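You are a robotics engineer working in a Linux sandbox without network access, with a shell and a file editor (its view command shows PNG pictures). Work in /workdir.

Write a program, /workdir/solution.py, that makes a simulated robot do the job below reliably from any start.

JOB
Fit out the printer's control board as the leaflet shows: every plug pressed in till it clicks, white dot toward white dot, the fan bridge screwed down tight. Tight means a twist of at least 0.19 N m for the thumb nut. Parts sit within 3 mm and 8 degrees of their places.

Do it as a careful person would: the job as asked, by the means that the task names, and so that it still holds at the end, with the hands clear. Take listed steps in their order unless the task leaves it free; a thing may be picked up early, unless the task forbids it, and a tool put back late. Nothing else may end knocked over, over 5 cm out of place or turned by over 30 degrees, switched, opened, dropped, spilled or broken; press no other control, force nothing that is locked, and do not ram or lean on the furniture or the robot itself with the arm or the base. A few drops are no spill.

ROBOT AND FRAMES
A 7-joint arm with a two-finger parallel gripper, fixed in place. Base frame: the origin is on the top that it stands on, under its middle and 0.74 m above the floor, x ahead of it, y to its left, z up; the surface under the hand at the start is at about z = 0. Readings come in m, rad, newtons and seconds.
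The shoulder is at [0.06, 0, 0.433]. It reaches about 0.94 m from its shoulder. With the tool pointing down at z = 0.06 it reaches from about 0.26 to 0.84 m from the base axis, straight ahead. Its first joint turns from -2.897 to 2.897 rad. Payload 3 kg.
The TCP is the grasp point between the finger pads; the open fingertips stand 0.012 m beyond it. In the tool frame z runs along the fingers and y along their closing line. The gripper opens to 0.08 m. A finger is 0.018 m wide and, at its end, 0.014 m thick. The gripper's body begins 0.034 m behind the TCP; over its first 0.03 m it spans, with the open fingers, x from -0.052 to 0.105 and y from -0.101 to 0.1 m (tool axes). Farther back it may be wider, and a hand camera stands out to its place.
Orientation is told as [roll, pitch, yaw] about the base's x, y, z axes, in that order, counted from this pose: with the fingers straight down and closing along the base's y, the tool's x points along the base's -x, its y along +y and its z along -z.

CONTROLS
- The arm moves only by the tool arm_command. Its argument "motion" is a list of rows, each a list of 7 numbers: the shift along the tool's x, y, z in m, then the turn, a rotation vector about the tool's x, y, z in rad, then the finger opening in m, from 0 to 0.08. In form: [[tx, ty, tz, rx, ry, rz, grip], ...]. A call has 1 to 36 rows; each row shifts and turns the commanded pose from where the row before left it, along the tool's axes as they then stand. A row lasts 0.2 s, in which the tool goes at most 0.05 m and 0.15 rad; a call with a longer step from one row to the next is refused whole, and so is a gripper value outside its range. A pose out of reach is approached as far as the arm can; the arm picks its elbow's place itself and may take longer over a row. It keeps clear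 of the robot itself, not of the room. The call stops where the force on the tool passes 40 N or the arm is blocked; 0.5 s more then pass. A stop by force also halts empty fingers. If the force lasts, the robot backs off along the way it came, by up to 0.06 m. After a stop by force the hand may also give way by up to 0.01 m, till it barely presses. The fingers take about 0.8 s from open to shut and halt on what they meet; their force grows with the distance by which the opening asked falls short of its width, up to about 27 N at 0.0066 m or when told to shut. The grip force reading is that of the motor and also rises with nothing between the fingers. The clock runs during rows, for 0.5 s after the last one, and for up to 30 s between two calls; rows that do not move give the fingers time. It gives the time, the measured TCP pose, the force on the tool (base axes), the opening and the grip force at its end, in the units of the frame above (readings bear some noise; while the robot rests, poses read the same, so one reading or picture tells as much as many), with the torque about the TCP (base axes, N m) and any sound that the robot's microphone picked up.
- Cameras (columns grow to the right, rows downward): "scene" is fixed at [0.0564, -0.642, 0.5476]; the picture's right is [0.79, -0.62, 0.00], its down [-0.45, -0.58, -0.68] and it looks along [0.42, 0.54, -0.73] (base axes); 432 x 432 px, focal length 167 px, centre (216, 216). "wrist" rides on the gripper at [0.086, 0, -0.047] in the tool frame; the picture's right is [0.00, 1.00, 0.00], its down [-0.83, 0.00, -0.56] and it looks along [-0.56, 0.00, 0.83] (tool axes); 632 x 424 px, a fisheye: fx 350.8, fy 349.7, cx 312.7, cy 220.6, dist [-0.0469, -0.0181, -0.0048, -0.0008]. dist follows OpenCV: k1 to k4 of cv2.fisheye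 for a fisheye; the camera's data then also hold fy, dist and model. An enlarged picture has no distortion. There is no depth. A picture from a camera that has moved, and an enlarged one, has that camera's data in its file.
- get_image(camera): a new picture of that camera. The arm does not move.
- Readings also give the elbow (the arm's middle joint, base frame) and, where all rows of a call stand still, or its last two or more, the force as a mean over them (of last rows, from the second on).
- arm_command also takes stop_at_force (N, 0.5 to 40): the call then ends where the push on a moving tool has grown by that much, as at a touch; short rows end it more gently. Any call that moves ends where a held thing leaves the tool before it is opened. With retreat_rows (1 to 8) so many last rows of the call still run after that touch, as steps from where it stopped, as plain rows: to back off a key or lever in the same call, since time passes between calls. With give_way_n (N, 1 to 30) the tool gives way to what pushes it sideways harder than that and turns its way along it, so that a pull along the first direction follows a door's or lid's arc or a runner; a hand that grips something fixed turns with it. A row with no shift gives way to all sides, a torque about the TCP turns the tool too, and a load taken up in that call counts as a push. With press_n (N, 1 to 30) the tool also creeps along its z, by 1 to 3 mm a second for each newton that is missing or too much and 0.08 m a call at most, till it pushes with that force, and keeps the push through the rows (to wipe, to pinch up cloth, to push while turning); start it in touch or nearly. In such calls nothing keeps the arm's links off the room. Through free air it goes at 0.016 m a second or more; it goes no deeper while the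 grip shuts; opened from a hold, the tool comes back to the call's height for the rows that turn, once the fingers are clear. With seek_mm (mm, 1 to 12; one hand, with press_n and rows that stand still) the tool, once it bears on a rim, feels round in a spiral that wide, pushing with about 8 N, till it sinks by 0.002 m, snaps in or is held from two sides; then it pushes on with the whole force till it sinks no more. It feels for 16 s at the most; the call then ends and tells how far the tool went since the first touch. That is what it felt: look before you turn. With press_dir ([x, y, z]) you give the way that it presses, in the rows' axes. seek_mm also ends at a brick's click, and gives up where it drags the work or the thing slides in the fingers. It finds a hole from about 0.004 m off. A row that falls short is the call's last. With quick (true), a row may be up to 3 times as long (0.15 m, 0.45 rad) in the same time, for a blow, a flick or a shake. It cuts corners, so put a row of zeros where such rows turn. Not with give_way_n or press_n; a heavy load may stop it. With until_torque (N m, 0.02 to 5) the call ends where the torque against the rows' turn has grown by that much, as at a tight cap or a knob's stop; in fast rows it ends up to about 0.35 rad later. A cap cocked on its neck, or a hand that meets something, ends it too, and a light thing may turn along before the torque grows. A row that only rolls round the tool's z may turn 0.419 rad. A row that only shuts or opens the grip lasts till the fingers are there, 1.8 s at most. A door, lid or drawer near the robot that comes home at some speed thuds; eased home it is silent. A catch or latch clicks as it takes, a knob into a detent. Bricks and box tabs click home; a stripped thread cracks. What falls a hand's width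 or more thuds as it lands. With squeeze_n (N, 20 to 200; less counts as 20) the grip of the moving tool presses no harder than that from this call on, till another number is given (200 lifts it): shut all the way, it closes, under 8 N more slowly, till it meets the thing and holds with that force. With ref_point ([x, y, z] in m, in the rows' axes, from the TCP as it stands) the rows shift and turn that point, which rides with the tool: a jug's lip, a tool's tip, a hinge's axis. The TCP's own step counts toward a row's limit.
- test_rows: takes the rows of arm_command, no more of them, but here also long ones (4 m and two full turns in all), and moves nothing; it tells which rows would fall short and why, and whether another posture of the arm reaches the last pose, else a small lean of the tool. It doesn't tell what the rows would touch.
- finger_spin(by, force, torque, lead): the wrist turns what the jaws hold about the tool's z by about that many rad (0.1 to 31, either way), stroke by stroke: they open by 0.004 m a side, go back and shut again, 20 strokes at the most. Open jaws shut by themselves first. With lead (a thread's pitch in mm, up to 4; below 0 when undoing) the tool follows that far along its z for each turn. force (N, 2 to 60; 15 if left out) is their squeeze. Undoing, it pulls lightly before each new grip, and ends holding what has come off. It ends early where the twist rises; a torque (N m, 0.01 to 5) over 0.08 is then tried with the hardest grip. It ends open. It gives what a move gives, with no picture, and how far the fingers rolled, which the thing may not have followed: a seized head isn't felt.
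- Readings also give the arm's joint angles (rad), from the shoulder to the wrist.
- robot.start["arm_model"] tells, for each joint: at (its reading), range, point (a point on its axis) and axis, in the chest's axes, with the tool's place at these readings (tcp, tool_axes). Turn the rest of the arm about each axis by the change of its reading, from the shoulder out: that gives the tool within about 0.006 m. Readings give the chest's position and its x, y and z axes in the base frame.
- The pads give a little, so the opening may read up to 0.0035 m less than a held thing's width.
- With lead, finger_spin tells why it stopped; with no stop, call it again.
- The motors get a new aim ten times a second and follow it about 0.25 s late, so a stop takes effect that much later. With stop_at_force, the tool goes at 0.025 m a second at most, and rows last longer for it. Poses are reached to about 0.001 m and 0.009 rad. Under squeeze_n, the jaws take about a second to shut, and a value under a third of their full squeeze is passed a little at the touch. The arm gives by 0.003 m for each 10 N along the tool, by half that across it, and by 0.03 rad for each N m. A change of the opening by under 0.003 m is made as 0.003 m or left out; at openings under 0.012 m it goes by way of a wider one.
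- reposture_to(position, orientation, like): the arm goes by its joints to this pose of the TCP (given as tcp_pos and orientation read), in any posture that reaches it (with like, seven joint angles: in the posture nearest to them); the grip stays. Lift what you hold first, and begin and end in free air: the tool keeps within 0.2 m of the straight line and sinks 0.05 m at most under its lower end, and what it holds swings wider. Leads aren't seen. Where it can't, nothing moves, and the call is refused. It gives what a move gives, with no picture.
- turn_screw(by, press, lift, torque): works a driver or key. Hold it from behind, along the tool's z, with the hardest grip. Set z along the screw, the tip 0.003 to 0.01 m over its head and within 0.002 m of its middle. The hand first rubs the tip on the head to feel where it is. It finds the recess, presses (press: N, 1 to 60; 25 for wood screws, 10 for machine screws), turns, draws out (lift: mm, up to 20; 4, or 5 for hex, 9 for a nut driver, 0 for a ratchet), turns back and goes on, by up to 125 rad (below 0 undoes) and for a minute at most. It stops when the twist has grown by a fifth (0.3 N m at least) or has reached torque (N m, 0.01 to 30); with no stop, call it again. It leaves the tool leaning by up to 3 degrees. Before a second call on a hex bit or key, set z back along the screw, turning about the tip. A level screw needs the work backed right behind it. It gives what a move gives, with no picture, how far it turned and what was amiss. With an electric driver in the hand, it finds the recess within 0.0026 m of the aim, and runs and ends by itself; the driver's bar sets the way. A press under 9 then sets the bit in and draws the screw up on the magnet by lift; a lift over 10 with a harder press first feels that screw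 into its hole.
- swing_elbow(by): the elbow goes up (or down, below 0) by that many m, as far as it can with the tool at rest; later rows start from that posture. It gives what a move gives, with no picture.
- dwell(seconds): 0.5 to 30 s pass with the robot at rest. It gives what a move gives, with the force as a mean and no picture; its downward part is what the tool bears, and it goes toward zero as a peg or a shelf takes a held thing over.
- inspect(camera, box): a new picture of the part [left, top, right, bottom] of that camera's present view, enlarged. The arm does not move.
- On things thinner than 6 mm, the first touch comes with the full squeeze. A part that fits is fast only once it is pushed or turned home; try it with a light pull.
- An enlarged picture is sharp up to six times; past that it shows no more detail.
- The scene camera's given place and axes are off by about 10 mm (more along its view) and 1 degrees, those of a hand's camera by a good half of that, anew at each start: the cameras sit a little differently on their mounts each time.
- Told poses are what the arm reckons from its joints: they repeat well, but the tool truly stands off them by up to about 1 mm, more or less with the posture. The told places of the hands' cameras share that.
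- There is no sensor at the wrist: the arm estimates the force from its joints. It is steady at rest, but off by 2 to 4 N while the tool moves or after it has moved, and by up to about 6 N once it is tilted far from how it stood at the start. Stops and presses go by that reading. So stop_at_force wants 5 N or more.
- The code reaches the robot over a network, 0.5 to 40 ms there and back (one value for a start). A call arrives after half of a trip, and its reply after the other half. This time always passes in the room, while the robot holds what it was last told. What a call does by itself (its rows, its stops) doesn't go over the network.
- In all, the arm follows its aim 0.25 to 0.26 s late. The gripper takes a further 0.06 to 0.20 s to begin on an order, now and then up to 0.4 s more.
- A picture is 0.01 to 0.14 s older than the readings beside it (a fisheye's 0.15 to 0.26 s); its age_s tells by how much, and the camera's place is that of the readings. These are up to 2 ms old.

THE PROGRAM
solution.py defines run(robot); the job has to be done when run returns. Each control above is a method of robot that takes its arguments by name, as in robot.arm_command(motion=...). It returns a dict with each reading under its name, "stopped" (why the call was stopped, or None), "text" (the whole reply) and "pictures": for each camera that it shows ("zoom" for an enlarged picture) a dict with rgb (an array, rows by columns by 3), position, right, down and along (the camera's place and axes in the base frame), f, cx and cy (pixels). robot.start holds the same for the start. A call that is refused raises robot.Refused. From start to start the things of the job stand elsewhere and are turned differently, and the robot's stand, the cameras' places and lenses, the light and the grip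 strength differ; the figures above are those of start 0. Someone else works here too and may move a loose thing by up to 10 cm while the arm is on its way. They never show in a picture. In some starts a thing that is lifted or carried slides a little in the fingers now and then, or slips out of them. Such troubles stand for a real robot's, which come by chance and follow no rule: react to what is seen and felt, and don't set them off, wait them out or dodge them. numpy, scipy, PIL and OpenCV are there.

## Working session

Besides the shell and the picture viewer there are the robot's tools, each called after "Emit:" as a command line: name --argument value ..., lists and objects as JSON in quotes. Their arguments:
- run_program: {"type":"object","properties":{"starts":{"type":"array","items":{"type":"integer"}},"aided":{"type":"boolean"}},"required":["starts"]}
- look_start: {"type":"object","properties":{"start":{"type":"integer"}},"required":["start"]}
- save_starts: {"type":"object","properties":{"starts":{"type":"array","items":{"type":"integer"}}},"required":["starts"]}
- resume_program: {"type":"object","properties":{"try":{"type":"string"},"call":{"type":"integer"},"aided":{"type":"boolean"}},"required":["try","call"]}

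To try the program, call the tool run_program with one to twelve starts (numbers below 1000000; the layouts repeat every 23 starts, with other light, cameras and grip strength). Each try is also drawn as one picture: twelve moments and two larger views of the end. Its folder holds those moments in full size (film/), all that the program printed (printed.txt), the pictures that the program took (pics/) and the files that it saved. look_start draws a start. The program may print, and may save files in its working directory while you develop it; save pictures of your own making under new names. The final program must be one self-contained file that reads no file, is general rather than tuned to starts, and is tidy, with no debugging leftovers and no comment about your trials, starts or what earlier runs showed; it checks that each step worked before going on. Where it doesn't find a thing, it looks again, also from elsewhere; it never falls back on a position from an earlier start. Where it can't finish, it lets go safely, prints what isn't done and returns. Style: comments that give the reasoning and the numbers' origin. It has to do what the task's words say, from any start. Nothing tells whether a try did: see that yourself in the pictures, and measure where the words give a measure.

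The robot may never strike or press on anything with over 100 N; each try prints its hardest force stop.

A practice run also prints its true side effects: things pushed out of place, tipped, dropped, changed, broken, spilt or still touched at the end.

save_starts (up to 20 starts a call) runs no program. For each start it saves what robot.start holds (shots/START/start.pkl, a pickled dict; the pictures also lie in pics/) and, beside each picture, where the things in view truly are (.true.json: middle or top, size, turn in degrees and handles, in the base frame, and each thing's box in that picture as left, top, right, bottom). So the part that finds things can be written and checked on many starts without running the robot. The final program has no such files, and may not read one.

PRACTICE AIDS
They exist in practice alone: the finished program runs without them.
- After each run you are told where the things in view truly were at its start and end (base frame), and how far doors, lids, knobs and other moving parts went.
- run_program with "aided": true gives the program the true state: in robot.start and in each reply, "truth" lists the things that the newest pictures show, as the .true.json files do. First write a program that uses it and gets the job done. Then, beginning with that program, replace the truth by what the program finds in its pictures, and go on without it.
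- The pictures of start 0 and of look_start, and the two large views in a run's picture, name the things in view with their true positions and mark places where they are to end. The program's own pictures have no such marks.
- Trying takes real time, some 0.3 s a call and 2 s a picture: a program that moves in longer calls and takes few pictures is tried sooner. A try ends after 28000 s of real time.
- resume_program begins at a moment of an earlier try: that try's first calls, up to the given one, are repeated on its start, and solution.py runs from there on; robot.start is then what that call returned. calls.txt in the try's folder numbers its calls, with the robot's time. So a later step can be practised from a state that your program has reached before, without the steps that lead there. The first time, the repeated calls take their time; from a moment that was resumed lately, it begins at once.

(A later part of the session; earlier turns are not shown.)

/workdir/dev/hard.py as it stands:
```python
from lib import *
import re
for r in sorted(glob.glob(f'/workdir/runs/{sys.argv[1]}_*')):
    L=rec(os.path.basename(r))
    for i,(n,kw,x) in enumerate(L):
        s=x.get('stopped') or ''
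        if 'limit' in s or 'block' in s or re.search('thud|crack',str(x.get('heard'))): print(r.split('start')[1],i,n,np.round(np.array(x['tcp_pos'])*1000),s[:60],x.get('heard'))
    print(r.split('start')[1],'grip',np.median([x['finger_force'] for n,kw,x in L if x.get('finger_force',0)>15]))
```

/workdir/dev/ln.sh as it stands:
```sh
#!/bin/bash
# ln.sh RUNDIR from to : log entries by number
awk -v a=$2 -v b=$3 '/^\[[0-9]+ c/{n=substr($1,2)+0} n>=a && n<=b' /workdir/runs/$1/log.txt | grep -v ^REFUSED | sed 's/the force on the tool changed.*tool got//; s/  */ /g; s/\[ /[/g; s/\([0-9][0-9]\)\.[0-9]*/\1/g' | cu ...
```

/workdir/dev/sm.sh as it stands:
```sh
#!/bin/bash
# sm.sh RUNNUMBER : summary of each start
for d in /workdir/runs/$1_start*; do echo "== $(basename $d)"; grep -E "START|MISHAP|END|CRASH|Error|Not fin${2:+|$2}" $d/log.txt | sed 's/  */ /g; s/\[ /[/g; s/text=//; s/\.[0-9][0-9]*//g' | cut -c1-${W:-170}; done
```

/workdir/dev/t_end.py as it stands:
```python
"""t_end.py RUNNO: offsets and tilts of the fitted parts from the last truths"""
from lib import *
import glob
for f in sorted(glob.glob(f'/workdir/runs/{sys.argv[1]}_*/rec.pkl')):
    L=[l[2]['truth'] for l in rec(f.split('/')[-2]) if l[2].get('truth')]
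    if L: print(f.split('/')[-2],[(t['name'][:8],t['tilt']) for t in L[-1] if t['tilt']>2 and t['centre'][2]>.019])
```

Emit:
run_program --starts '[38,39,40,41,42,44,45,69,27,43]' --aided true

```text
start 38: the program ran to its end; ended at 1702 s after 985 calls; force stops 0; side effects: none; picture: runs/034_start38/film.png
truly, at the start (base frame, m): fan bridge middle [0.472, 0.233, 0.007], turned -135.0 degrees; white spacer middle [0.662, 0.436, 0.017], turned 154.0 degrees; white spacer middle [0.197, 0.206, 0.017], turned -29.0 degrees; blue motor driver middle [0.754, 0.188, 0.008], turned 143.0 degrees; blue motor driver middle [0.606, 0.344, 0.013], turned 146.0 degrees; blue motor driver middle [0.407, 0.253, 0.008], turned 160.0 degrees; blue motor driver middle [0.857, 0.166, 0.008], turned -37.0 degrees; gold motor driver middle [0.725, 0.257, 0.011], turned -36.0 degrees; green terminal plug middle [0.348, -0.227, 0.008], turned -25.0 degrees; green terminal plug middle [0.424, -0.118, 0.008], turned 162.0 degrees; green terminal plug middle [0.475, -0.033, 0.008], turned 64.0 degrees; red fuse middle [0.429, 0.112, 0.007], turned 40.0 degrees; yellow fuse middle [0.428, 0.308, 0.003], turned -130.0 degrees; orange relay middle [0.57, 0.39, 0.009], turned -113.0 degrees; wireless module middle [0.331, -0.075, 0.026], turned -129.0 degrees; teal firmware stick middle [0.292, -0.012, 0.027], turned -129.0 degrees
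truly, at the end (base frame, m): fan bridge middle [0.591, 0.117, 0.052], turned -135.0 degrees; blue motor driver middle [0.636, 0.162, 0.023], turned -135.0 degrees; blue motor driver middle [0.59, 0.117, 0.023], turned -135.0 degrees; green terminal plug middle [0.566, 0.198, 0.022], turned -135.0 degrees; green terminal plug middle [0.584, 0.216, 0.022], turned -135.0 degrees; green terminal plug middle [0.602, 0.235, 0.022], turned -135.0 degrees; red fuse middle [0.546, 0.178, 0.021], turned -135.0 degrees; yellow fuse middle [0.53, 0.163, 0.021], turned -135.0 degrees; orange relay middle [0.511, 0.143, 0.023], turned -135.0 degrees; wireless module middle [0.489, 0.121, 0.031], turned -135.0 degrees; teal firmware stick middle [0.471, 0.103, 0.032], turned -134.0 degrees; thumb nut middle [0.658, 0.185, 0.056], turned 154.0 degrees; thumb nut middle [0.523, 0.049, 0.056], turned -44.0 degrees; leaflet middle [0.671, -0.109, 0.133], turned -147.0 degrees; driver holder middle [0.711, 0.352, 0.006], turned -133.0 degrees; plug holder middle [0.348, 0.001, 0.006], turned -129.0 degrees

start 39: the program ran to its end; ended at 1548 s after 1024 calls; force stops 0; side effects: none; picture: runs/034_start39/film.png
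truly, at the start (base frame, m): fan bridge middle [0.426, 0.192, 0.007], turned -132.0 degrees; white spacer middle [0.52, 0.344, 0.017], turned -34.0 degrees; white spacer middle [0.302, 0.021, 0.017], turned 132.0 degrees; blue motor driver middle [0.431, 0.397, 0.008], turned 128.0 degrees; blue motor driver middle [0.661, 0.282, 0.014], turned 121.0 degrees; blue motor driver middle [0.556, 0.281, 0.012], turned -152.0 degrees; blue motor driver middle [0.617, 0.216, 0.01], turned -144.0 degrees; gold motor driver middle [0.373, 0.269, 0.008], turned 154.0 degrees; green terminal plug middle [0.263, 0.134, 0.008], turned 39.0 degrees; green terminal plug middle [0.4, -0.06, 0.014], turned 79.0 degrees; red fuse middle [0.251, 0.062, 0.003], turned 173.0 degrees; yellow fuse middle [0.332, -0.149, 0.009], turned -62.0 degrees; orange relay middle [0.341, 0.303, 0.009], turned -73.0 degrees; thumb nut middle [0.725, 0.038, 0.007], turned -124.0 degrees; driver holder middle [0.654, 0.326, 0.006], turned -135.0 degrees
truly, at the end (base frame, m): fan bridge middle [0.426, 0.192, 0.007], turned -132.0 degrees; white spacer middle [0.52, 0.344, 0.017], turned -34.0 degrees; white spacer middle [0.302, 0.021, 0.017], turned 132.0 degrees; blue motor driver middle [0.497, 0.023, 0.023], turned -135.0 degrees; blue motor driver middle [0.52, 0.046, 0.023], turned -134.0 degrees; blue motor driver middle [0.542, 0.069, 0.023], turned -135.0 degrees; blue motor driver middle [0.565, 0.091, 0.023], turned -134.0 degrees; gold motor driver middle [0.474, 0.001, 0.023], turned -135.0 degrees; green terminal plug middle [0.513, 0.146, 0.022], turned -134.0 degrees; green terminal plug middle [0.495, 0.127, 0.022], turned -135.0 degrees; green terminal plug middle [0.532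, 0.164, 0.022], turned -136.0 degrees; red fuse middle [0.475, 0.107, 0.021], turned -135.0 degrees; yellow fuse middle [0.46, 0.092, 0.021], turned -136.0 degrees; orange relay middle [0.44, 0.072, 0.023], turned -135.0 degrees; wireless module middle [0.378, 0.261, 0.003], turned 101.0 degrees; teal firmware stick middle [0.279, -0.133, 0.027], turned -135.0 degrees

start 40: the program ran to its end; ended at 1719 s after 975 calls; force stops 1, the hardest at 40 N; side effects: none; picture: runs/034_start40/film.png
truly, at the start (base frame, m): fan bridge middle [0.522, 0.283, 0.007], turned -135.0 degrees; white spacer middle [0.417, 0.402, 0.017], turned -154.0 degrees; white spacer middle [0.558, 0.087, 0.017], turned -151.0 degrees; blue motor driver middle [0.511, 0.49, 0.008], turned 106.0 degrees; blue motor driver middle [0.646, 0.417, 0.008], turned 162.0 degrees; blue motor driver middle [0.559, 0.507, 0.008], turned 134.0 degrees; blue motor driver middle [0.47, 0.343, 0.008], turned 121.0 degrees; gold motor driver middle [0.828, 0.256, 0.008], turned -104.0 degrees; green terminal plug middle [0.442, 0.372, 0.008], turned -60.0 degrees; green terminal plug middle [0.674, 0.093, 0.008], turned -23.0 degrees; green terminal plug middle [0.401, 0.078, 0.014], turned -145.0 degrees; red fuse middle [0.575, -0.002, 0.003], turned -148.0 degrees; yellow fuse middle [0.268, -0.06, 0.003], turned 30.0 degrees; orange relay middle [0.799, 0.296, 0.009], turned -145.0 degrees; wireless module middle [0.347, 0.009, 0.026], turned -146.0 degrees; teal firmware stick middle [0.329, 0.081, 0.027], turned -146.0 degrees
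truly, at the end (base frame, m): fan bridge middle [0.661, 0.188, 0.052], turned -135.0 degrees; blue motor driver middle [0.706, 0.233, 0.023], turned -135.0 degrees; blue motor driver middle [0.661, 0.187, 0.023], turned -135.0 degrees; green terminal plug middle [0.655, 0.287, 0.022], turned -134.0 degrees; green terminal plug middle [0.673, 0.305, 0.023], turned -135.0 degrees; green terminal plug middle [0.636, 0.269, 0.022], turned -134.0 degrees; red fuse middle [0.617, 0.249, 0.021], turned -136.0 degrees; yellow fuse middle [0.601, 0.233, 0.021], turned -136.0 degrees; orange relay middle [0.581, 0.214, 0.023], turned -135.0 degrees; wireless module middle [0.56, 0.193, 0.031], turned -135.0 degrees; teal firmware stick middle [0.542, 0.174, 0.032], turned 45.0 degrees; thumb nut middle [0.729, 0.255, 0.056], turned 52.0 degrees; thumb nut middle [0.593, 0.119, 0.056], turned 23.0 degrees; leaflet middle [0.814, 0.024, 0.133], turned -143.0 degrees; driver holder middle [0.799, 0.417, 0.006], turned -135.0 degrees; plug holder middle [0.386, 0.077, 0.006], turned -146.0 degrees

start 41: the program ran to its end; ended at 1369 s after 822 calls; force stops 0; side effects: none; picture: runs/034_start41/film.png
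truly, at the start (base frame, m): fan bridge middle [0.621, 0.168, 0.007], turned 2.0 degrees; white spacer middle [0.659, 0.095, 0.017], turned -68.0 degrees; white spacer middle [0.668, 0.399, 0.017], turned -173.0 degrees; blue motor driver middle [0.297, 0.337, 0.011], turned 105.0 degrees; blue motor driver middle [0.281, 0.268, 0.014], turned -173.0 degrees; blue motor driver middle [0.177, 0.411, 0.008], turned -169.0 degrees; blue motor driver middle [0.412, 0.121, 0.008], turned 25.0 degrees; gold motor driver middle [0.329, 0.074, 0.008], turned -75.0 degrees; green terminal plug middle [0.87, 0.182, 0.008], turned -36.0 degrees; green terminal plug middle [0.771, 0.144, 0.008], turned 178.0 degrees; green terminal plug middle [0.866, 0.246, 0.014], turned -31.0 degrees; red fuse middle [0.73, 0.286, 0.009], turned -156.0 degrees; yellow fuse middle [0.648, 0.28, 0.003], turned 146.0 degrees; orange relay middle [0.612, 0.392, 0.012], turned 90.0 degrees; wireless module middle [0.844, 0.314, 0.026], turned 0.0 degrees; teal firmware stick middle [0.82, 0.244, 0.027], turned 0.0 degrees
truly, at the end (base frame, m): fan bridge middle [0.501, 0.335, 0.052], turned 0.0 degrees; blue motor driver middle [0.436, 0.335, 0.023], turned 0.0 degrees; blue motor driver middle [0.5, 0.335, 0.023], turned -1.0 degrees; green terminal plug middle [0.434, 0.26, 0.022], turned 0.0 degrees; green terminal plug middle [0.408, 0.26, 0.022], turned 0.0 degrees; green terminal plug middle [0.46, 0.26, 0.022], turned 0.0 degrees; red fuse middle [0.488, 0.26, 0.021], turned -1.0 degrees; yellow fuse middle [0.51, 0.26, 0.021], turned 0.0 degrees; orange relay middle [0.538, 0.26, 0.023], turned 0.0 degrees; wireless module middle [0.568, 0.26, 0.031], turned 0.0 degrees; teal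 firmware stick middle [0.594, 0.26, 0.032], turned 180.0 degrees; thumb nut middle [0.596, 0.335, 0.056], turned 73.0 degrees; thumb nut middle [0.404, 0.335, 0.056], turned 141.0 degrees; leaflet middle [0.447, 0.525, 0.133], turned -1.0 degrees; plug holder middle [0.774, 0.279, 0.006], turned 0.0 degrees; driver holder middle [0.222, 0.253, 0.006], turned 6.0 degrees

start 42: the program ran to its end; ended at 1543 s after 952 calls; force stops 0; side effects: none; picture: runs/034_start42/film.png
truly, at the start (base frame, m): fan bridge middle [0.512, 0.019, 0.007], turned 0.0 degrees; white spacer middle [0.688, -0.028, 0.017], turned -4.0 degrees; white spacer middle [0.476, -0.09, 0.017], turned -59.0 degrees; blue motor driver middle [0.444, 0.25, 0.012], turned 168.0 degrees; blue motor driver middle [0.528, -0.061, 0.008], turned -26.0 degrees; blue motor driver middle [0.302, -0.026, 0.008], turned -144.0 degrees; gold motor driver middle [0.407, 0.288, 0.008], turned 178.0 degrees; green terminal plug middle [0.364, 0.081, 0.01], turned -163.0 degrees; green terminal plug middle [0.612, -0.1, 0.008], turned 178.0 degrees; green terminal plug middle [0.554, 0.071, 0.012], turned 176.0 degrees; red fuse middle [0.805, -0.042, 0.003], turned -13.0 degrees; yellow fuse middle [0.83, 0.23, 0.003], turned -51.0 degrees; orange relay middle [0.336, -0.071, 0.009], turned 0.0 degrees; wireless module middle [0.815, 0.15, 0.026], turned -3.0 degrees; teal firmware stick middle [0.786, 0.081, 0.027], turned -3.0 degrees; thumb nut middle [0.398, -0.083, 0.007], turned -78.0 degrees
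truly, at the end (base frame, m): fan bridge middle [0.5, 0.184, 0.052], turned 0.0 degrees; blue motor driver middle [0.436, 0.185, 0.023], turned -1.0 degrees; blue motor driver middle [0.5, 0.185, 0.023], turned 0.0 degrees; green terminal plug middle [0.408, 0.11, 0.022], turned 0.0 degrees; green terminal plug middle [0.46, 0.11, 0.022], turned 1.0 degrees; green terminal plug middle [0.434, 0.11, 0.022], turned 1.0 degrees; red fuse middle [0.488, 0.11, 0.021], turned 1.0 degrees; yellow fuse middle [0.51, 0.11, 0.021], turned 0.0 degrees; orange relay middle [0.538, 0.11, 0.023], turned 0.0 degrees; wireless module middle [0.569, 0.11, 0.031], turned 0.0 degrees; teal firmware stick middle [0.594, 0.11, 0.032], turned 0.0 degrees; thumb nut middle [0.404, 0.185, 0.056], turned 43.0 degrees; thumb nut middle [0.596, 0.185, 0.056], turned -131.0 degrees; leaflet middle [0.446, 0.431, 0.133], turned 4.0 degrees; plug holder middle [0.743, 0.118, 0.006], turned -3.0 degrees; driver holder middle [0.24, 0.12, 0.006], turned 0.0 degrees

start 44: the program ran to its end; ended at 1474 s after 893 calls; force stops 1, the hardest at 54 N; side effects: none; picture: runs/034_start44/film.png
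truly, at the start (base frame, m): fan bridge middle [0.1, -0.452, 0.007], turned -93.0 degrees; white spacer middle [0.399, -0.093, 0.017], turned -131.0 degrees; white spacer middle [0.028, -0.585, 0.017], turned -168.0 degrees; blue motor driver middle [0.396, -0.307, 0.008], turned -59.0 degrees; blue motor driver middle [0.038, -0.306, 0.008], turned 64.0 degrees; blue motor driver middle [0.131, -0.289, 0.008], turned 56.0 degrees; blue motor driver middle [-0.021, -0.316, 0.008], turned 171.0 degrees; gold motor driver middle [0.204, -0.273, 0.008], turned -99.0 degrees; green terminal plug middle [0.085, -0.694, 0.008], turned -145.0 degrees; green terminal plug middle [0.029, -0.759, 0.008], turned 12.0 degrees; green terminal plug middle [0.28, -0.66, 0.014], turned 97.0 degrees; red fuse middle [0.166, -0.456, 0.007], turned 1.0 degrees; yellow fuse middle [0.323, -0.669, 0.003], turned -17.0 degrees; orange relay middle [0.362, -0.403, 0.009], turned -94.0 degrees; wireless module middle [0.24, -0.82, 0.026], turned -98.0 degrees; teal firmware stick middle [0.174, -0.786, 0.027], turned -98.0 degrees
truly, at the end (base frame, m): fan bridge middle [0.285, -0.449, 0.052], turned -90.0 degrees; blue motor driver middle [0.285, -0.386, 0.023], turned -90.0 degrees; blue motor driver middle [0.285, -0.45, 0.023], turned -90.0 degrees; green terminal plug middle [0.21, -0.385, 0.023], turned -90.0 degrees; green terminal plug middle [0.21, -0.41, 0.022], turned -90.0 degrees; green terminal plug middle [0.21, -0.358, 0.022], turned -90.0 degrees; red fuse middle [0.21, -0.438, 0.021], turned -91.0 degrees; yellow fuse middle [0.21, -0.46, 0.021], turned -90.0 degrees; orange relay middle [0.21, -0.488, 0.023], turned -90.0 degrees; wireless module middle [0.21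, -0.518, 0.031], turned -90.0 degrees; teal firmware stick middle [0.21, -0.544, 0.032], turned 90.0 degrees; thumb nut middle [0.285, -0.354, 0.056], turned -174.0 degrees; thumb nut middle [0.285, -0.546, 0.056], turned -20.0 degrees; leaflet middle [0.536, -0.423, 0.133], turned -92.0 degrees; driver holder middle [0.226, -0.159, 0.006], turned -86.0 degrees; plug holder middle [0.215, -0.746, 0.006], turned -98.0 degrees

start 45: the program ran to its end; ended at 1365 s after 818 calls; force stops 1, the hardest at 46 N; side effects: none; picture: runs/034_start45/film.png
truly, at the start (base frame, m): fan bridge middle [0.5, 0.068, 0.007], turned 0.0 degrees; white spacer middle [0.299, 0.035, 0.017], turned 30.0 degrees; white spacer middle [0.76, -0.072, 0.017], turned 72.0 degrees; blue motor driver middle [0.42, 0.305, 0.008], turned 78.0 degrees; blue motor driver middle [0.364, -0.05, 0.008], turned -25.0 degrees; blue motor driver middle [0.301, -0.037, 0.008], turned 165.0 degrees; blue motor driver middle [0.311, 0.301, 0.008], turned 17.0 degrees; gold motor driver middle [0.382, 0.116, 0.012], turned -49.0 degrees; green terminal plug middle [0.883, 0.0, 0.008], turned -1.0 degrees; green terminal plug middle [0.778, 0.1, 0.014], turned -136.0 degrees; green terminal plug middle [0.712, 0.252, 0.008], turned -23.0 degrees; red fuse middle [0.6, 0.002, 0.003], turned 86.0 degrees; yellow fuse middle [0.586, 0.105, 0.005], turned -90.0 degrees; orange relay middle [0.538, 0.104, 0.011], turned -97.0 degrees; wireless module middle [0.822, 0.133, 0.026], turned 2.0 degrees; teal firmware stick middle [0.8, 0.062, 0.027], turned 2.0 degrees
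truly, at the end (base frame, m): fan bridge middle [0.501, 0.235, 0.052], turned 0.0 degrees; blue motor driver middle [0.436, 0.235, 0.023], turned 0.0 degrees; blue motor driver middle [0.5, 0.235, 0.023], turned 0.0 degrees; green terminal plug middle [0.46, 0.16, 0.022], turned 1.0 degrees; green terminal plug middle [0.434, 0.16, 0.022], turned 0.0 degrees; green terminal plug middle [0.408, 0.16, 0.022], turned 0.0 degrees; red fuse middle [0.488, 0.16, 0.021], turned 0.0 degrees; yellow fuse middle [0.51, 0.16, 0.021], turned 1.0 degrees; orange relay middle [0.538, 0.16, 0.023], turned 0.0 degrees; wireless module middle [0.569, 0.16, 0.031], turned 0.0 degrees; teal firmware stick middle [0.595, 0.16, 0.032], turned 0.0 degrees; thumb nut middle [0.404, 0.235, 0.056], turned -176.0 degrees; thumb nut middle [0.596, 0.235, 0.056], turned 113.0 degrees; leaflet middle [0.407, 0.471, 0.133], turned 13.0 degrees; driver holder middle [0.24, 0.17, 0.006], turned 0.0 degrees; plug holder middle [0.753, 0.095, 0.006], turned 2.0 degrees

start 69: the program ran to its end; ended at 1547 s after 922 calls; force stops 1, the hardest at 40 N; side effects: none; picture: runs/034_start69/film.png
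truly, at the start (base frame, m): fan bridge middle [0.331, -0.376, 0.007], turned -45.0 degrees; white spacer middle [0.411, -0.045, 0.017], turned -120.0 degrees; white spacer middle [0.495, -0.465, 0.017], turned 52.0 degrees; blue motor driver middle [0.222, -0.271, 0.008], turned 120.0 degrees; blue motor driver middle [0.339, -0.178, 0.011], turned 153.0 degrees; blue motor driver middle [0.293, -0.046, 0.008], turned -70.0 degrees; blue motor driver middle [0.171, -0.203, 0.014], turned -59.0 degrees; gold motor driver middle [0.371, -0.142, 0.009], turned 135.0 degrees; green terminal plug middle [0.233, -0.466, 0.008], turned 148.0 degrees; green terminal plug middle [0.577, -0.649, 0.008], turned -82.0 degrees; green terminal plug middle [0.288, -0.58, 0.008], turned -158.0 degrees; red fuse middle [0.477, -0.518, 0.003], turned -81.0 degrees; yellow fuse middle [0.536, -0.25, 0.003], turned 57.0 degrees; orange relay middle [0.245, 0.028, 0.009], turned 149.0 degrees; wireless module middle [0.694, -0.477, 0.026], turned -50.0 degrees; teal firmware stick middle [0.625, -0.502, 0.027], turned -50.0 degrees
truly, at the end (base frame, m): fan bridge middle [0.45, -0.258, 0.052], turned -45.0 degrees; blue motor driver middle [0.404, -0.213, 0.023], turned -45.0 degrees; blue motor driver middle [0.449, -0.258, 0.023], turned -45.0 degrees; green terminal plug middle [0.331, -0.246, 0.022], turned -45.0 degrees; green terminal plug middle [0.368, -0.283, 0.022], turned -45.0 degrees; green terminal plug middle [0.349, -0.264, 0.022], turned -45.0 degrees; red fuse middle [0.388, -0.303, 0.021], turned -45.0 degrees; yellow fuse middle [0.403, -0.318, 0.021], turned -45.0 degrees; orange relay middle [0.423, -0.338, 0.023], turned -45.0 degrees; wireless module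 middle [0.444, -0.359, 0.031], turned -45.0 degrees; teal firmware stick middle [0.463, -0.378, 0.032], turned -45.0 degrees; thumb nut middle [0.517, -0.326, 0.056], turned -177.0 degrees; thumb nut middle [0.381, -0.19, 0.056], turned 92.0 degrees; leaflet middle [0.667, -0.155, 0.133], turned -34.0 degrees; plug holder middle [0.623, -0.445, 0.006], turned -50.0 degrees; driver holder middle [0.157, -0.161, 0.006], turned -48.0 degrees

start 27: the program ran to its end; ended at 1421 s after 891 calls; force stops 0; side effects: none; picture: runs/034_start27/film.png
truly, at the start (base frame, m): fan bridge middle [0.405, -0.234, 0.007], turned -45.0 degrees; white spacer middle [0.242, -0.07, 0.017], turned 125.0 degrees; white spacer middle [0.626, -0.411, 0.017], turned 58.0 degrees; blue motor driver middle [0.408, 0.109, 0.008], turned -177.0 degrees; blue motor driver middle [0.519, 0.007, 0.008], turned 7.0 degrees; blue motor driver middle [0.281, -0.301, 0.008], turned -85.0 degrees; blue motor driver middle [0.471, 0.074, 0.008], turned 38.0 degrees; gold motor driver middle [0.192, -0.128, 0.008], turned 132.0 degrees; green terminal plug middle [0.348, -0.36, 0.008], turned -157.0 degrees; green terminal plug middle [0.503, -0.566, 0.008], turned 26.0 degrees; green terminal plug middle [0.571, -0.355, 0.008], turned 22.0 degrees; red fuse middle [0.668, -0.463, 0.003], turned -159.0 degrees; yellow fuse middle [0.543, -0.313, 0.003], turned 46.0 degrees; orange relay middle [0.379, 0.066, 0.009], turned -48.0 degrees; wireless module middle [0.781, -0.365, 0.026], turned -44.0 degrees; teal firmware stick middle [0.714, -0.398, 0.027], turned -44.0 degrees
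truly, at the end (base frame, m): fan bridge middle [0.405, -0.234, 0.007], turned -45.0 degrees; white spacer middle [0.242, -0.07, 0.017], turned 125.0 degrees; white spacer middle [0.626, -0.411, 0.017], turned 58.0 degrees; blue motor driver middle [0.52, -0.117, 0.023], turned -45.0 degrees; blue motor driver middle [0.474, -0.071, 0.023], turned -45.0 degrees; blue motor driver middle [0.542, -0.139, 0.023], turned -46.0 degrees; blue motor driver middle [0.497, -0.094, 0.023], turned -45.0 degrees; gold motor driver middle [0.565, -0.162, 0.023], turned -45.0 degrees; green terminal plug middle [0.402, -0.105, 0.022], turned -46.0 degrees; green terminal plug middle [0.438, -0.141, 0.022], turned -46.0 degrees; green terminal plug middle [0.42, -0.123, 0.022], turned -45.0 degrees; red fuse middle [0.458, -0.161, 0.022], turned -45.0 degrees; yellow fuse middle [0.474, -0.177, 0.021], turned -45.0 degrees; orange relay middle [0.468, 0.056, 0.012], turned 120.0 degrees; wireless module middle [0.781, -0.365, 0.026], turned -44.0 degrees; teal firmware stick middle [0.714, -0.398, 0.027], turned -44.0 degrees

start 43: the program ran to its end; ended at 1607 s after 982 calls; force stops 0; side effects: none; picture: runs/034_start43/film.png
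truly, at the start (base frame, m): fan bridge middle [0.55, 0.282, 0.007], turned 180.0 degrees; white spacer middle [0.519, 0.353, 0.017], turned -41.0 degrees; white spacer middle [0.369, 0.044, 0.017], turned -54.0 degrees; blue motor driver middle [0.694, 0.183, 0.008], turned -103.0 degrees; blue motor driver middle [0.72, 0.07, 0.008], turned -110.0 degrees; blue motor driver middle [0.721, 0.314, 0.008], turned -56.0 degrees; blue motor driver middle [0.57, 0.049, 0.008], turned 136.0 degrees; green terminal plug middle [0.351, 0.398, 0.008], turned 27.0 degrees; green terminal plug middle [0.176, 0.186, 0.008], turned -153.0 degrees; green terminal plug middle [0.282, 0.378, 0.008], turned 103.0 degrees; red fuse middle [0.308, 0.075, 0.003], turned 58.0 degrees; yellow fuse middle [0.453, 0.372, 0.003], turned -27.0 degrees; orange relay middle [0.698, 0.134, 0.009], turned -9.0 degrees; wireless module middle [0.22, 0.181, 0.026], turned -172.0 degrees; teal firmware stick middle [0.234, 0.254, 0.027], turned -172.0 degrees; thumb nut middle [0.693, 0.367, 0.007], turned 142.0 degrees
truly, at the end (base frame, m): fan bridge middle [0.549, 0.115, 0.052], turned -180.0 degrees; blue motor driver middle [0.55, 0.115, 0.023], turned -179.0 degrees; blue motor driver middle [0.614, 0.115, 0.023], turned 180.0 degrees; green terminal plug middle [0.642, 0.19, 0.022], turned -179.0 degrees; green terminal plug middle [0.59, 0.19, 0.022], turned -179.0 degrees; green terminal plug middle [0.616, 0.19, 0.022], turned 180.0 degrees; red fuse middle [0.562, 0.19, 0.021], turned 179.0 degrees; yellow fuse middle [0.54, 0.19, 0.021], turned 180.0 degrees; orange relay middle [0.512, 0.19, 0.023], turned -180.0 degrees; wireless module middle [0.481, 0.19, 0.031], turned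 -179.0 degrees; teal firmware stick middle [0.457, 0.19, 0.032], turned 0.0 degrees; thumb nut middle [0.454, 0.115, 0.056], turned -45.0 degrees; thumb nut middle [0.646, 0.115, 0.056], turned 134.0 degrees; plug holder middle [0.284, 0.224, 0.006], turned -171.0 degrees; driver holder middle [0.81, 0.18, 0.006], turned 180.0 degrees; leaflet middle [0.508, -0.141, 0.133], turned 180.0 degrees
```

```bash
cd /workdir; dev/sm.sh 034; python dev/hard.py 034; cd dev; python t_end.py 034
```

```text
== 034_start27
[42 c54] START count=[4 1 3 1 1 1 1 1 2 1 2] t=50
Not finished, as the relay can't be brought to its place. Not fitted: relay, wireless module, firmware stick, spacer, spacer, fan bridge, thumb nut, thumb nut
END done 10 real 1169 cpu 143 calls 891
== 034_start38
[35 c46] START count=[4 1 3 1 1 1 1 1 2 1 2] t=45
[126 c208] MISHAP the held thing left the tool; the commanded pose is now the measured one at=[393 342 89] t=296
[171 c293] MISHAP the held thing left the tool; the commanded pose is now the measured one at=[537 159 89] t=430
[210 c356] MISHAP stopped in row 11: the held thing left the tool; the commanded pose is now the measured one at=[482 346 60] t=521
[252 c434] MISHAP stopped in row 6: the held thing left the tool; the commanded pose is now the measured one at=[424 -117 83] t=649
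[272 c484] MISHAP the held thing left the tool; the commanded pose is now the measured one at=[335. 296 82] t=728
[310 c550] MISHAP stopped in row 6: the held thing left the tool; the commanded pose is now the measured one at=[382 -269 86] t=836
END done 18 real 1396 cpu 103 calls 985
== 034_start39
[35 c44] START count=[4 1 3 1 1 1 1 1 2 1 2] t=39
[123 c183] MISHAP the held thing left the tool; the commanded pose is now the measured one at=[485 211 92] t=268
[202 c313] MISHAP the held thing left the tool; the commanded pose is now the measured one at=[326 237 96] t=471
[240 c385] MISHAP the arm fell short at=[204. 19 87] t=581
[244 c391] MISHAP the arm fell short at=[202 23 86] t=589
[353 c597] MISHAP stopped in row 6: the held thing left the tool; the commanded pose is now the measured one at=[311 -199 101] t=919
Not finished, as the wireless module can't be brought to its place. Not fitted: wireless module, firmware stick, spacer, spacer, fan bridge, thumb nut, thumb nut
END done 11 real 1193 cpu 96 calls 1012
== 034_start40
[36 c48] START count=[4 1 3 1 1 1 1 1 2 1 2] t=47
[187 c320] MISHAP the held thing left the tool; the commanded pose is now the measured one at=[532 411 87] t=466
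[194 c333] MISHAP the held thing left the tool; the commanded pose is now the measured one at=[543 396 93] t=486
[256 c451] MISHAP the held thing left the tool; the commanded pose is now the measured one at=[483 252 97] t=677
[270 c482] MISHAP the held thing left the tool; the commanded pose is now the measured one at=[421 249 89. ] t=725
END done 18 real 1409 cpu 91 calls 975
== 034_start41
[34 c43] START count=[4 1 3 1 1 1 1 1 2 1 2] t=37
END done 18 real 1144 cpu 83 calls 822
== 034_start42
[38 c52] START count=[4 1 3 1 1 1 1 1 2 1 2] t=55
[354 c584] MISHAP the firmware stick stands askew in its socket at=[592 111 80] t=867
[389 c653] MISHAP the firmware stick stands askew in its socket at=[593. 111 80] t=963
[420 c707] MISHAP the firmware stick stands askew in its socket at=[592 110 79] t=1038
[445 c750] MISHAP the firmware stick stands askew in its socket at=[592 111 80] t=1098
END done 18 real 1261 cpu 86 calls 952
== 034_start43
[44 c56] START count=[4 1 3 1 1 1 1 1 2 1 2] t=53
[91 c144] MISHAP stopped in row 6: the held thing left the tool; the commanded pose is now the measured one at=[398 432 86] t=190
[371 c669] MISHAP the held thing left the tool; the commanded pose is now the measured one at=[522 268 86] t=996
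[515 c893] MISHAP stopped in row 5: the held thing left the tool; the commanded pose is now the measured one at=[695. 365 70] t=1396
END done 18 real 1306 cpu 101 calls 982
== 034_start44
[39 c52] START count=[4 1 3 1 1 1 1 1 2 1 2] t=46
[58 c96] MISHAP the held thing left the tool; the commanded pose is now the measured one at=[283 -387 91] t=121
[66 c112] MISHAP the held thing left the tool; the commanded pose is now the measured one at=[267 -369 104] t=145
[146 c253] MISHAP the held thing left the tool; the commanded pose is now the measured one at=[19 -437 92] t=360
[205 c352] MISHAP stopped in row 15: the held thing left the tool; the commanded pose is now the measured one at=[103 -610 44] t=511
[260 c445] MISHAP the held thing left the tool; the commanded pose is now the measured one at=[86 -672 79] t=656
[291 c496] MISHAP the fingers missed the red fuse at=[158 -457 19] t=735
END done 18 real 1181 cpu 87 calls 893
== 034_start45
[35 c46] START count=[4 1 3 1 1 1 1 1 2 1 2] t=40
END done 18 real 1138 cpu 77 calls 818
== 034_start69
[41 c55] START count=[4 1 3 1 1 1 1 1 2 1 2] t=53
[93 c155] MISHAP the held thing left the tool; the commanded pose is now the measured one at=[425 -237. 93] t=214
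[255 c439] MISHAP stopped in row 7: the held thing left the tool; the commanded pose is now the measured one at=[380 -530 70] t=646
[302 c528] MISHAP stopped in row 6: the held thing left the tool; the commanded pose is now the measured one at=[369 -534 86] t=790
END done 18 real 1266 cpu 87 calls 922
27 grip 33.0
38 grip 43.9
39 grip 45.0
40 580 arm_command [617. 249.  30.] stopped in row 4: the force on the tool passed its limit at  snap
40 grip 26.0
41 grip 32.9
42 grip 26.0
43 grip 31.0
44 495 arm_command [ 159. -458.   20.] stopped in row 1: the force on the tool passed its limit at  None
44 grip 35.0
45 465 arm_command [490. 160.  30.] stopped in row 5: the force on the tool passed its limit at  None
45 grip 28.9
69 645 arm_command [ 404. -318.   30.] stopped in row 4: the force on the tool passed its limit at  snap
69 grip 35.9
034_start27 [('red fuse', 3)]
034_start38 []
034_start39 []
034_start40 [('red fuse', 3)]
034_start41 []
034_start42 [('wireless', 5)]
034_start43 [('wireless', 3)]
034_start44 [('green te', 7)]
034_start45 [('yellow f', 3), ('wireless', 5), ('teal fir', 3)]
034_start69 []
```

```bash
cd /workdir; grep -n "DONE" runs/034_start27/log.txt | tail -1; W=200 dev/ln.sh 034_start27 312 345
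```

```text
303:[301 c486] DONE yellow fuse t=736.0
[312 c510] refit relay [468 54 10] up [0. 0.01 1. ] ratings=[1.7 1.7] dot=1 change=[1.13 -1.44 -1.28 -0.31 0.52 0.02] settle=1.28
[313 c510] plan relay purpose=stand cost=5.1 lean=0 width=17 opening=33 tcp=[0. 0. 20] up=[-0. -0. -1.] d=[1.76 0.24]
[314 c513] grip off=[0.67 -0.26 -0.65] width=16 want=17 force=[-0.3 -0.4 0. ] ff=32
[315 c516] held relay [467 55 79] up [0.01 0.01 1. ] ratings=[1.68] change=[-0.03 -0.04 0.36 -0.63 0.45 0.91]
[316 c516] depth along=0.28 across=0.31
[317 c518] set lean=0 left=-0.06 off=[0.65 -0.33 -0.06] force=[0.4 0.1 2.5]
[318 c520] plan relay purpose=stand cost=5.1 lean=0 width=17 opening=33 tcp=[0. 0. 20] up=[-0. 0. -1.] d=[1.4 1.12]
[319 c523] refit relay [468 56 11] up [-0. 0.01 1. ] ratings=[1.7 1.7] dot=1 change=[1.17 -0.23 -0.81 -0.35 0.54 0.44] settle=0.8
[320 c523] plan relay purpose=stand cost=5.1 lean=0 width=17 opening=33 tcp=[0. 0. 20] up=[-0. 0. -1.] d=[1.04 0.45]
[321 c526] grip off=[0.15 -0.28 0.46] width=16 want=17 force=[0.8 0.5 1. ] ff=32
[322 c529] held relay [467 56 80] up [-0. 0.01 1. ] ratings=[1.68] change=[0.17 -0.13 0.24 0.08 0.49 0.28]
[323 c529] depth along=0.06 across=0.27
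[324 c531] set lean=0 left=-0.23 off=[0.13 0.71 -0.23] force=[-0.1 -0.3 0.4]
[325 c533] plan relay purpose=stand cost=5.1 lean=0 width=17 opening=33 tcp=[0. 0. 20] up=[-0. 0. -1.] d=[0.51 0.68]
[326 c536] refit relay [468 56 11] up [-0. 0.01 1. ] ratings=[1.7 1.7] dot=1 change=[0.43 0.48 -0.85 -0.46 0.51 0.23] settle=0.8
[327 c536] plan relay purpose=stand cost=5.1 lean=0 width=17 opening=33 tcp=[0. 0. 20] up=[-0. 0. -1.] d=[0.31 0.38]
[328 c539] grip off=[0.39 -0.08 -0.4 ] width=16 want=17 force=[0.9 -0.6 -1. ] ff=33
[329 c542] held relay [468 56 79] up [-0. 0.01 1. ] ratings=[1.68] change=[-0.42 -0.05 0.24 0.07 0.51 0.37]
[330 c542] depth along=0.57 across=0.09
[331 c544] set lean=0 left=-0.09 off=[0.69 0.73 -0.09] force=[0.3 0.1 -0.9]
[332 c546] plan relay purpose=stand cost=5.1 lean=0 width=17 opening=33 tcp=[0. 0. 20] up=[-0. 0. -1.] d=[0.51 0.78]
[333 c549] refit relay [469 57 11 ] up [-0. 0.01 1. ] ratings=[1.69 1.69] dot=1 change=[1.34 0.85 -0.95 -0.45 0.54 0.4 ] settle=0.95
[334 c549] plan relay purpose=stand cost=5.1 lean=0 width=17 opening=33 tcp=[0. 0. 20] up=[-0. 0. -1.] d=[0.15 0.4 ]
[335 c552] grip off=[0.28 0.02 -0.56] width=16 want=17 force=[1.2 -0.3 -1.3] ff=32
[336 c555] held relay [468 56 79 ] up [-0. 0.01 1. ] ratings=[1.68] change=[-0.07 -0.15 0.74 0.03 0.42 0.38]
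[337 c555] depth along=0.5 across=0.59
[338 c557] set lean=0 left=-0.26 off=[0.08 -0.29 -0.26] force=[1.8 1.2 -0.5]
[339 c559] plan relay purpose=stand cost=5.1 lean=0 width=17 opening=33 tcp=[0. 0. 20] up=[0. 0. -1.] d=[0.71 0.72]
[340 c562] refit relay [468 57 11 ] up [-0. 0.01 1. ] ratings=[1.73 1.73] dot=1 change=[0.92 0.68 -0.95 -0.39 0.57 0.37] settle=0.96
[341 c562] plan relay purpose=stand cost=5.1 lean=0 width=17 opening=33 tcp=[0. 0. 20] up=[-0. 0. -1.] d=[0.25 0.47]
[342 c565] grip off=[0.4 0.09 -0.06] width=16 want=17 force=[1.1 -1. -0.6] ff=32
[343 c568] held relay [468 56 79] up [-0. 0.01 1. ] ratings=[1.67] change=[0.07 -0.15 0.25 0. 0.48 0.35]
[344 c568] depth along=0.14 across=0.26
[345 c570] set lean=0 left=-0.2 off=[0.74 0.79 -0.2 ] force=[0.6 -0.6 -0.5]
```

```bash
cd /workdir; W=200 dev/ln.sh 034_start39 348 385
```

```text
[348 c590] DONE relay t=907
[349 c590] plan wireless module purpose=fit cost=2.41 lean=0 width=24 opening=40 tcp=[0. 0. 34] up=[0. -0. -1.] d=[298 0.25]
[350 c593] refit wireless module [312 -199 24] up [-0.02 0. 1. ] ratings=[1.45 1.45] dot=0 change=[0.65 0.83 -1.16 0.9 -0.78 -0.04] settle=1.03
[351 c593] plan wireless module purpose=fit cost=2.28 lean=0 width=24 opening=40 tcp=[0. 0. 34] up=[0. 0. -1.] d=[0.78 0.28]
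[352 c596] grip off=[-0.09 -0.21 -0.59] width=24 want=24 force=[-0.7 -0.3 0.2] ff=44
[353 c597] MISHAP text=stopped in row 6: the held thing left the tool; the commanded pose is now the measured one at=[311 -199 101] t=919
[354 c602] scan blobs=['white [405 58] 150', 'white [392 36] 338', 'white [433 24] 270', 'white [410 -5.] 187', 'white [586 67] 154', 'white [563 45] 151', 'white [540 23] 164', 'white [519 1.] 165', 
[355 c603] pocket wireless module [306 -202 26 ] up [0. 0. 1.] ratings=[0.42]
[356 c605] scan blobs=['green [507 167] 51', 'white [483 139] 119', 'white [500 157] 123', 'white [520 181] 215', 'white [560 140] 225']
[357 c606] examine green plug [512 149 19 ] up [0.32 0.22 0.92] ratings=[0.84]
[358 c608] scan blobs=[]
[359 c611] scan blobs=['white [588 80] 115']
[360 c613] scan blobs=['white [561 139] 116', 'black [1011 -22] 112', 'black [949 -87] 168']
[361 c614] examine blue driver ratings=[0.]
[362 c615] examine blue driver ratings=[0.]
[363 c618] scan blobs=['white [437 19] 159', 'black [306 -204] 295']
[364 c619] pocket wireless module [311 -198 25] up [-0. -0. 1.] ratings=[0.59]
[365 c620] examine wireless module [287 -198 10 ] up [-0.97 -0.25 -0.06] ratings=[1.55]
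[366 c620] plan wireless module purpose=lay cost=12 lean=0 width=39 opening=55 tcp=[-10 0.56 19] up=[-0.3 -0.06 -0.95] d=[197 55]
[367 c623] refit wireless module [287 -196 9.2] up [-0.96 -0.26 -0.08] ratings=[1.4 1.4] dot=1 change=[0.42 1.49 -1.98 0.06 -1.24 -0.92] settle=2.4
[368 c623] plan wireless module purpose=lay cost=12 lean=0 width=39 opening=55 tcp=[-11 0. 19] up=[-0.26 -0.08 -0.96] d=[1.16 2.79]
[369 c626] grip off=[0.39 -0.31 0.4 ] width=38 want=39 force=[-0.3 -0.6 -0.2] ff=45
[370 c636] held wireless module [378 260 70] up [-1. 0.03 0.01] ratings=[1.29 0.98 1.04 0.85 0.5 0.64 0.25] change=[0. 0.5 0.53 -0.91 1.69 0.38]
[371 c636] depth along=0.23 across=0.51
[372 c638] set lean=0 left=-0.2 off=[0.09 -1.65 -0.2 ] force=[-1. -1.1 -0.3]
[373 c640] plan wireless module purpose=lay cost=16 lean=0 width=24 opening=40 tcp=[-11 0. 19] up=[-0. 0. -1.] d=[2.24 89]
[374 c643] refit wireless module [379 257 2.5] up [-1. 0.01 -0.01] ratings=[1.38 1.38] dot=1 change=[1.33 -2.39 -0.63 -0.47 0.5 0.48] settle=0.98
[375 c643] plan wireless module purpose=lay cost=15 lean=0 width=24 opening=40 tcp=[-11 0. 19] up=[0.01 0.01 -1. ] d=[2.92 0.84]
[376 c646] grip off=[-0.44 -0.3 0.19] width=22 want=24 force=[0.2 -0.7 -0.1] ff=45
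[377 c649] held wireless module [378 260 70] up [-1. -0. 0.01] ratings=[1.49] change=[-0.7 -0.23 1.06 0.16 -0.18 -0.2 ]
[378 c649] depth along=1.1 across=0.55
[379 c651] set lean=0 left=-0.2 off=[0.24 0.17 -0.2 ] force=[1. -0.8 -0.2]
[380 c653] plan wireless module purpose=lay cost=19 lean=0 width=24 opening=40 tcp=[-11 0. 19] up=[-0. 0. -1.] d=[1.51 0.44]
[381 c656] refit wireless module [378 261 2.5] up [-1. 0.01 -0. ] ratings=[1.41 1.41] dot=1 change=[0.22 1.03 -0.73 -0.32 0.4 0.05] settle=0.96
[382 c656] plan wireless module purpose=lay cost=19 lean=0 width=24 opening=40 tcp=[-11 0. 19] up=[0. 0.01 -1. ] d=[1.33 0.69]
[383 c659] grip off=[-0.24 -0.55 0.16] width=22 want=24 force=[-0.2 -1.1 -0.5] ff=45
[384 c662] held wireless module [378 260 70] up [-1. -0. 0.] ratings=[1.48] change=[-0.22 -0.71 1.29 0.09 -0.09 -0.06]
[385 c662] depth along=0.81 across=1.2
```

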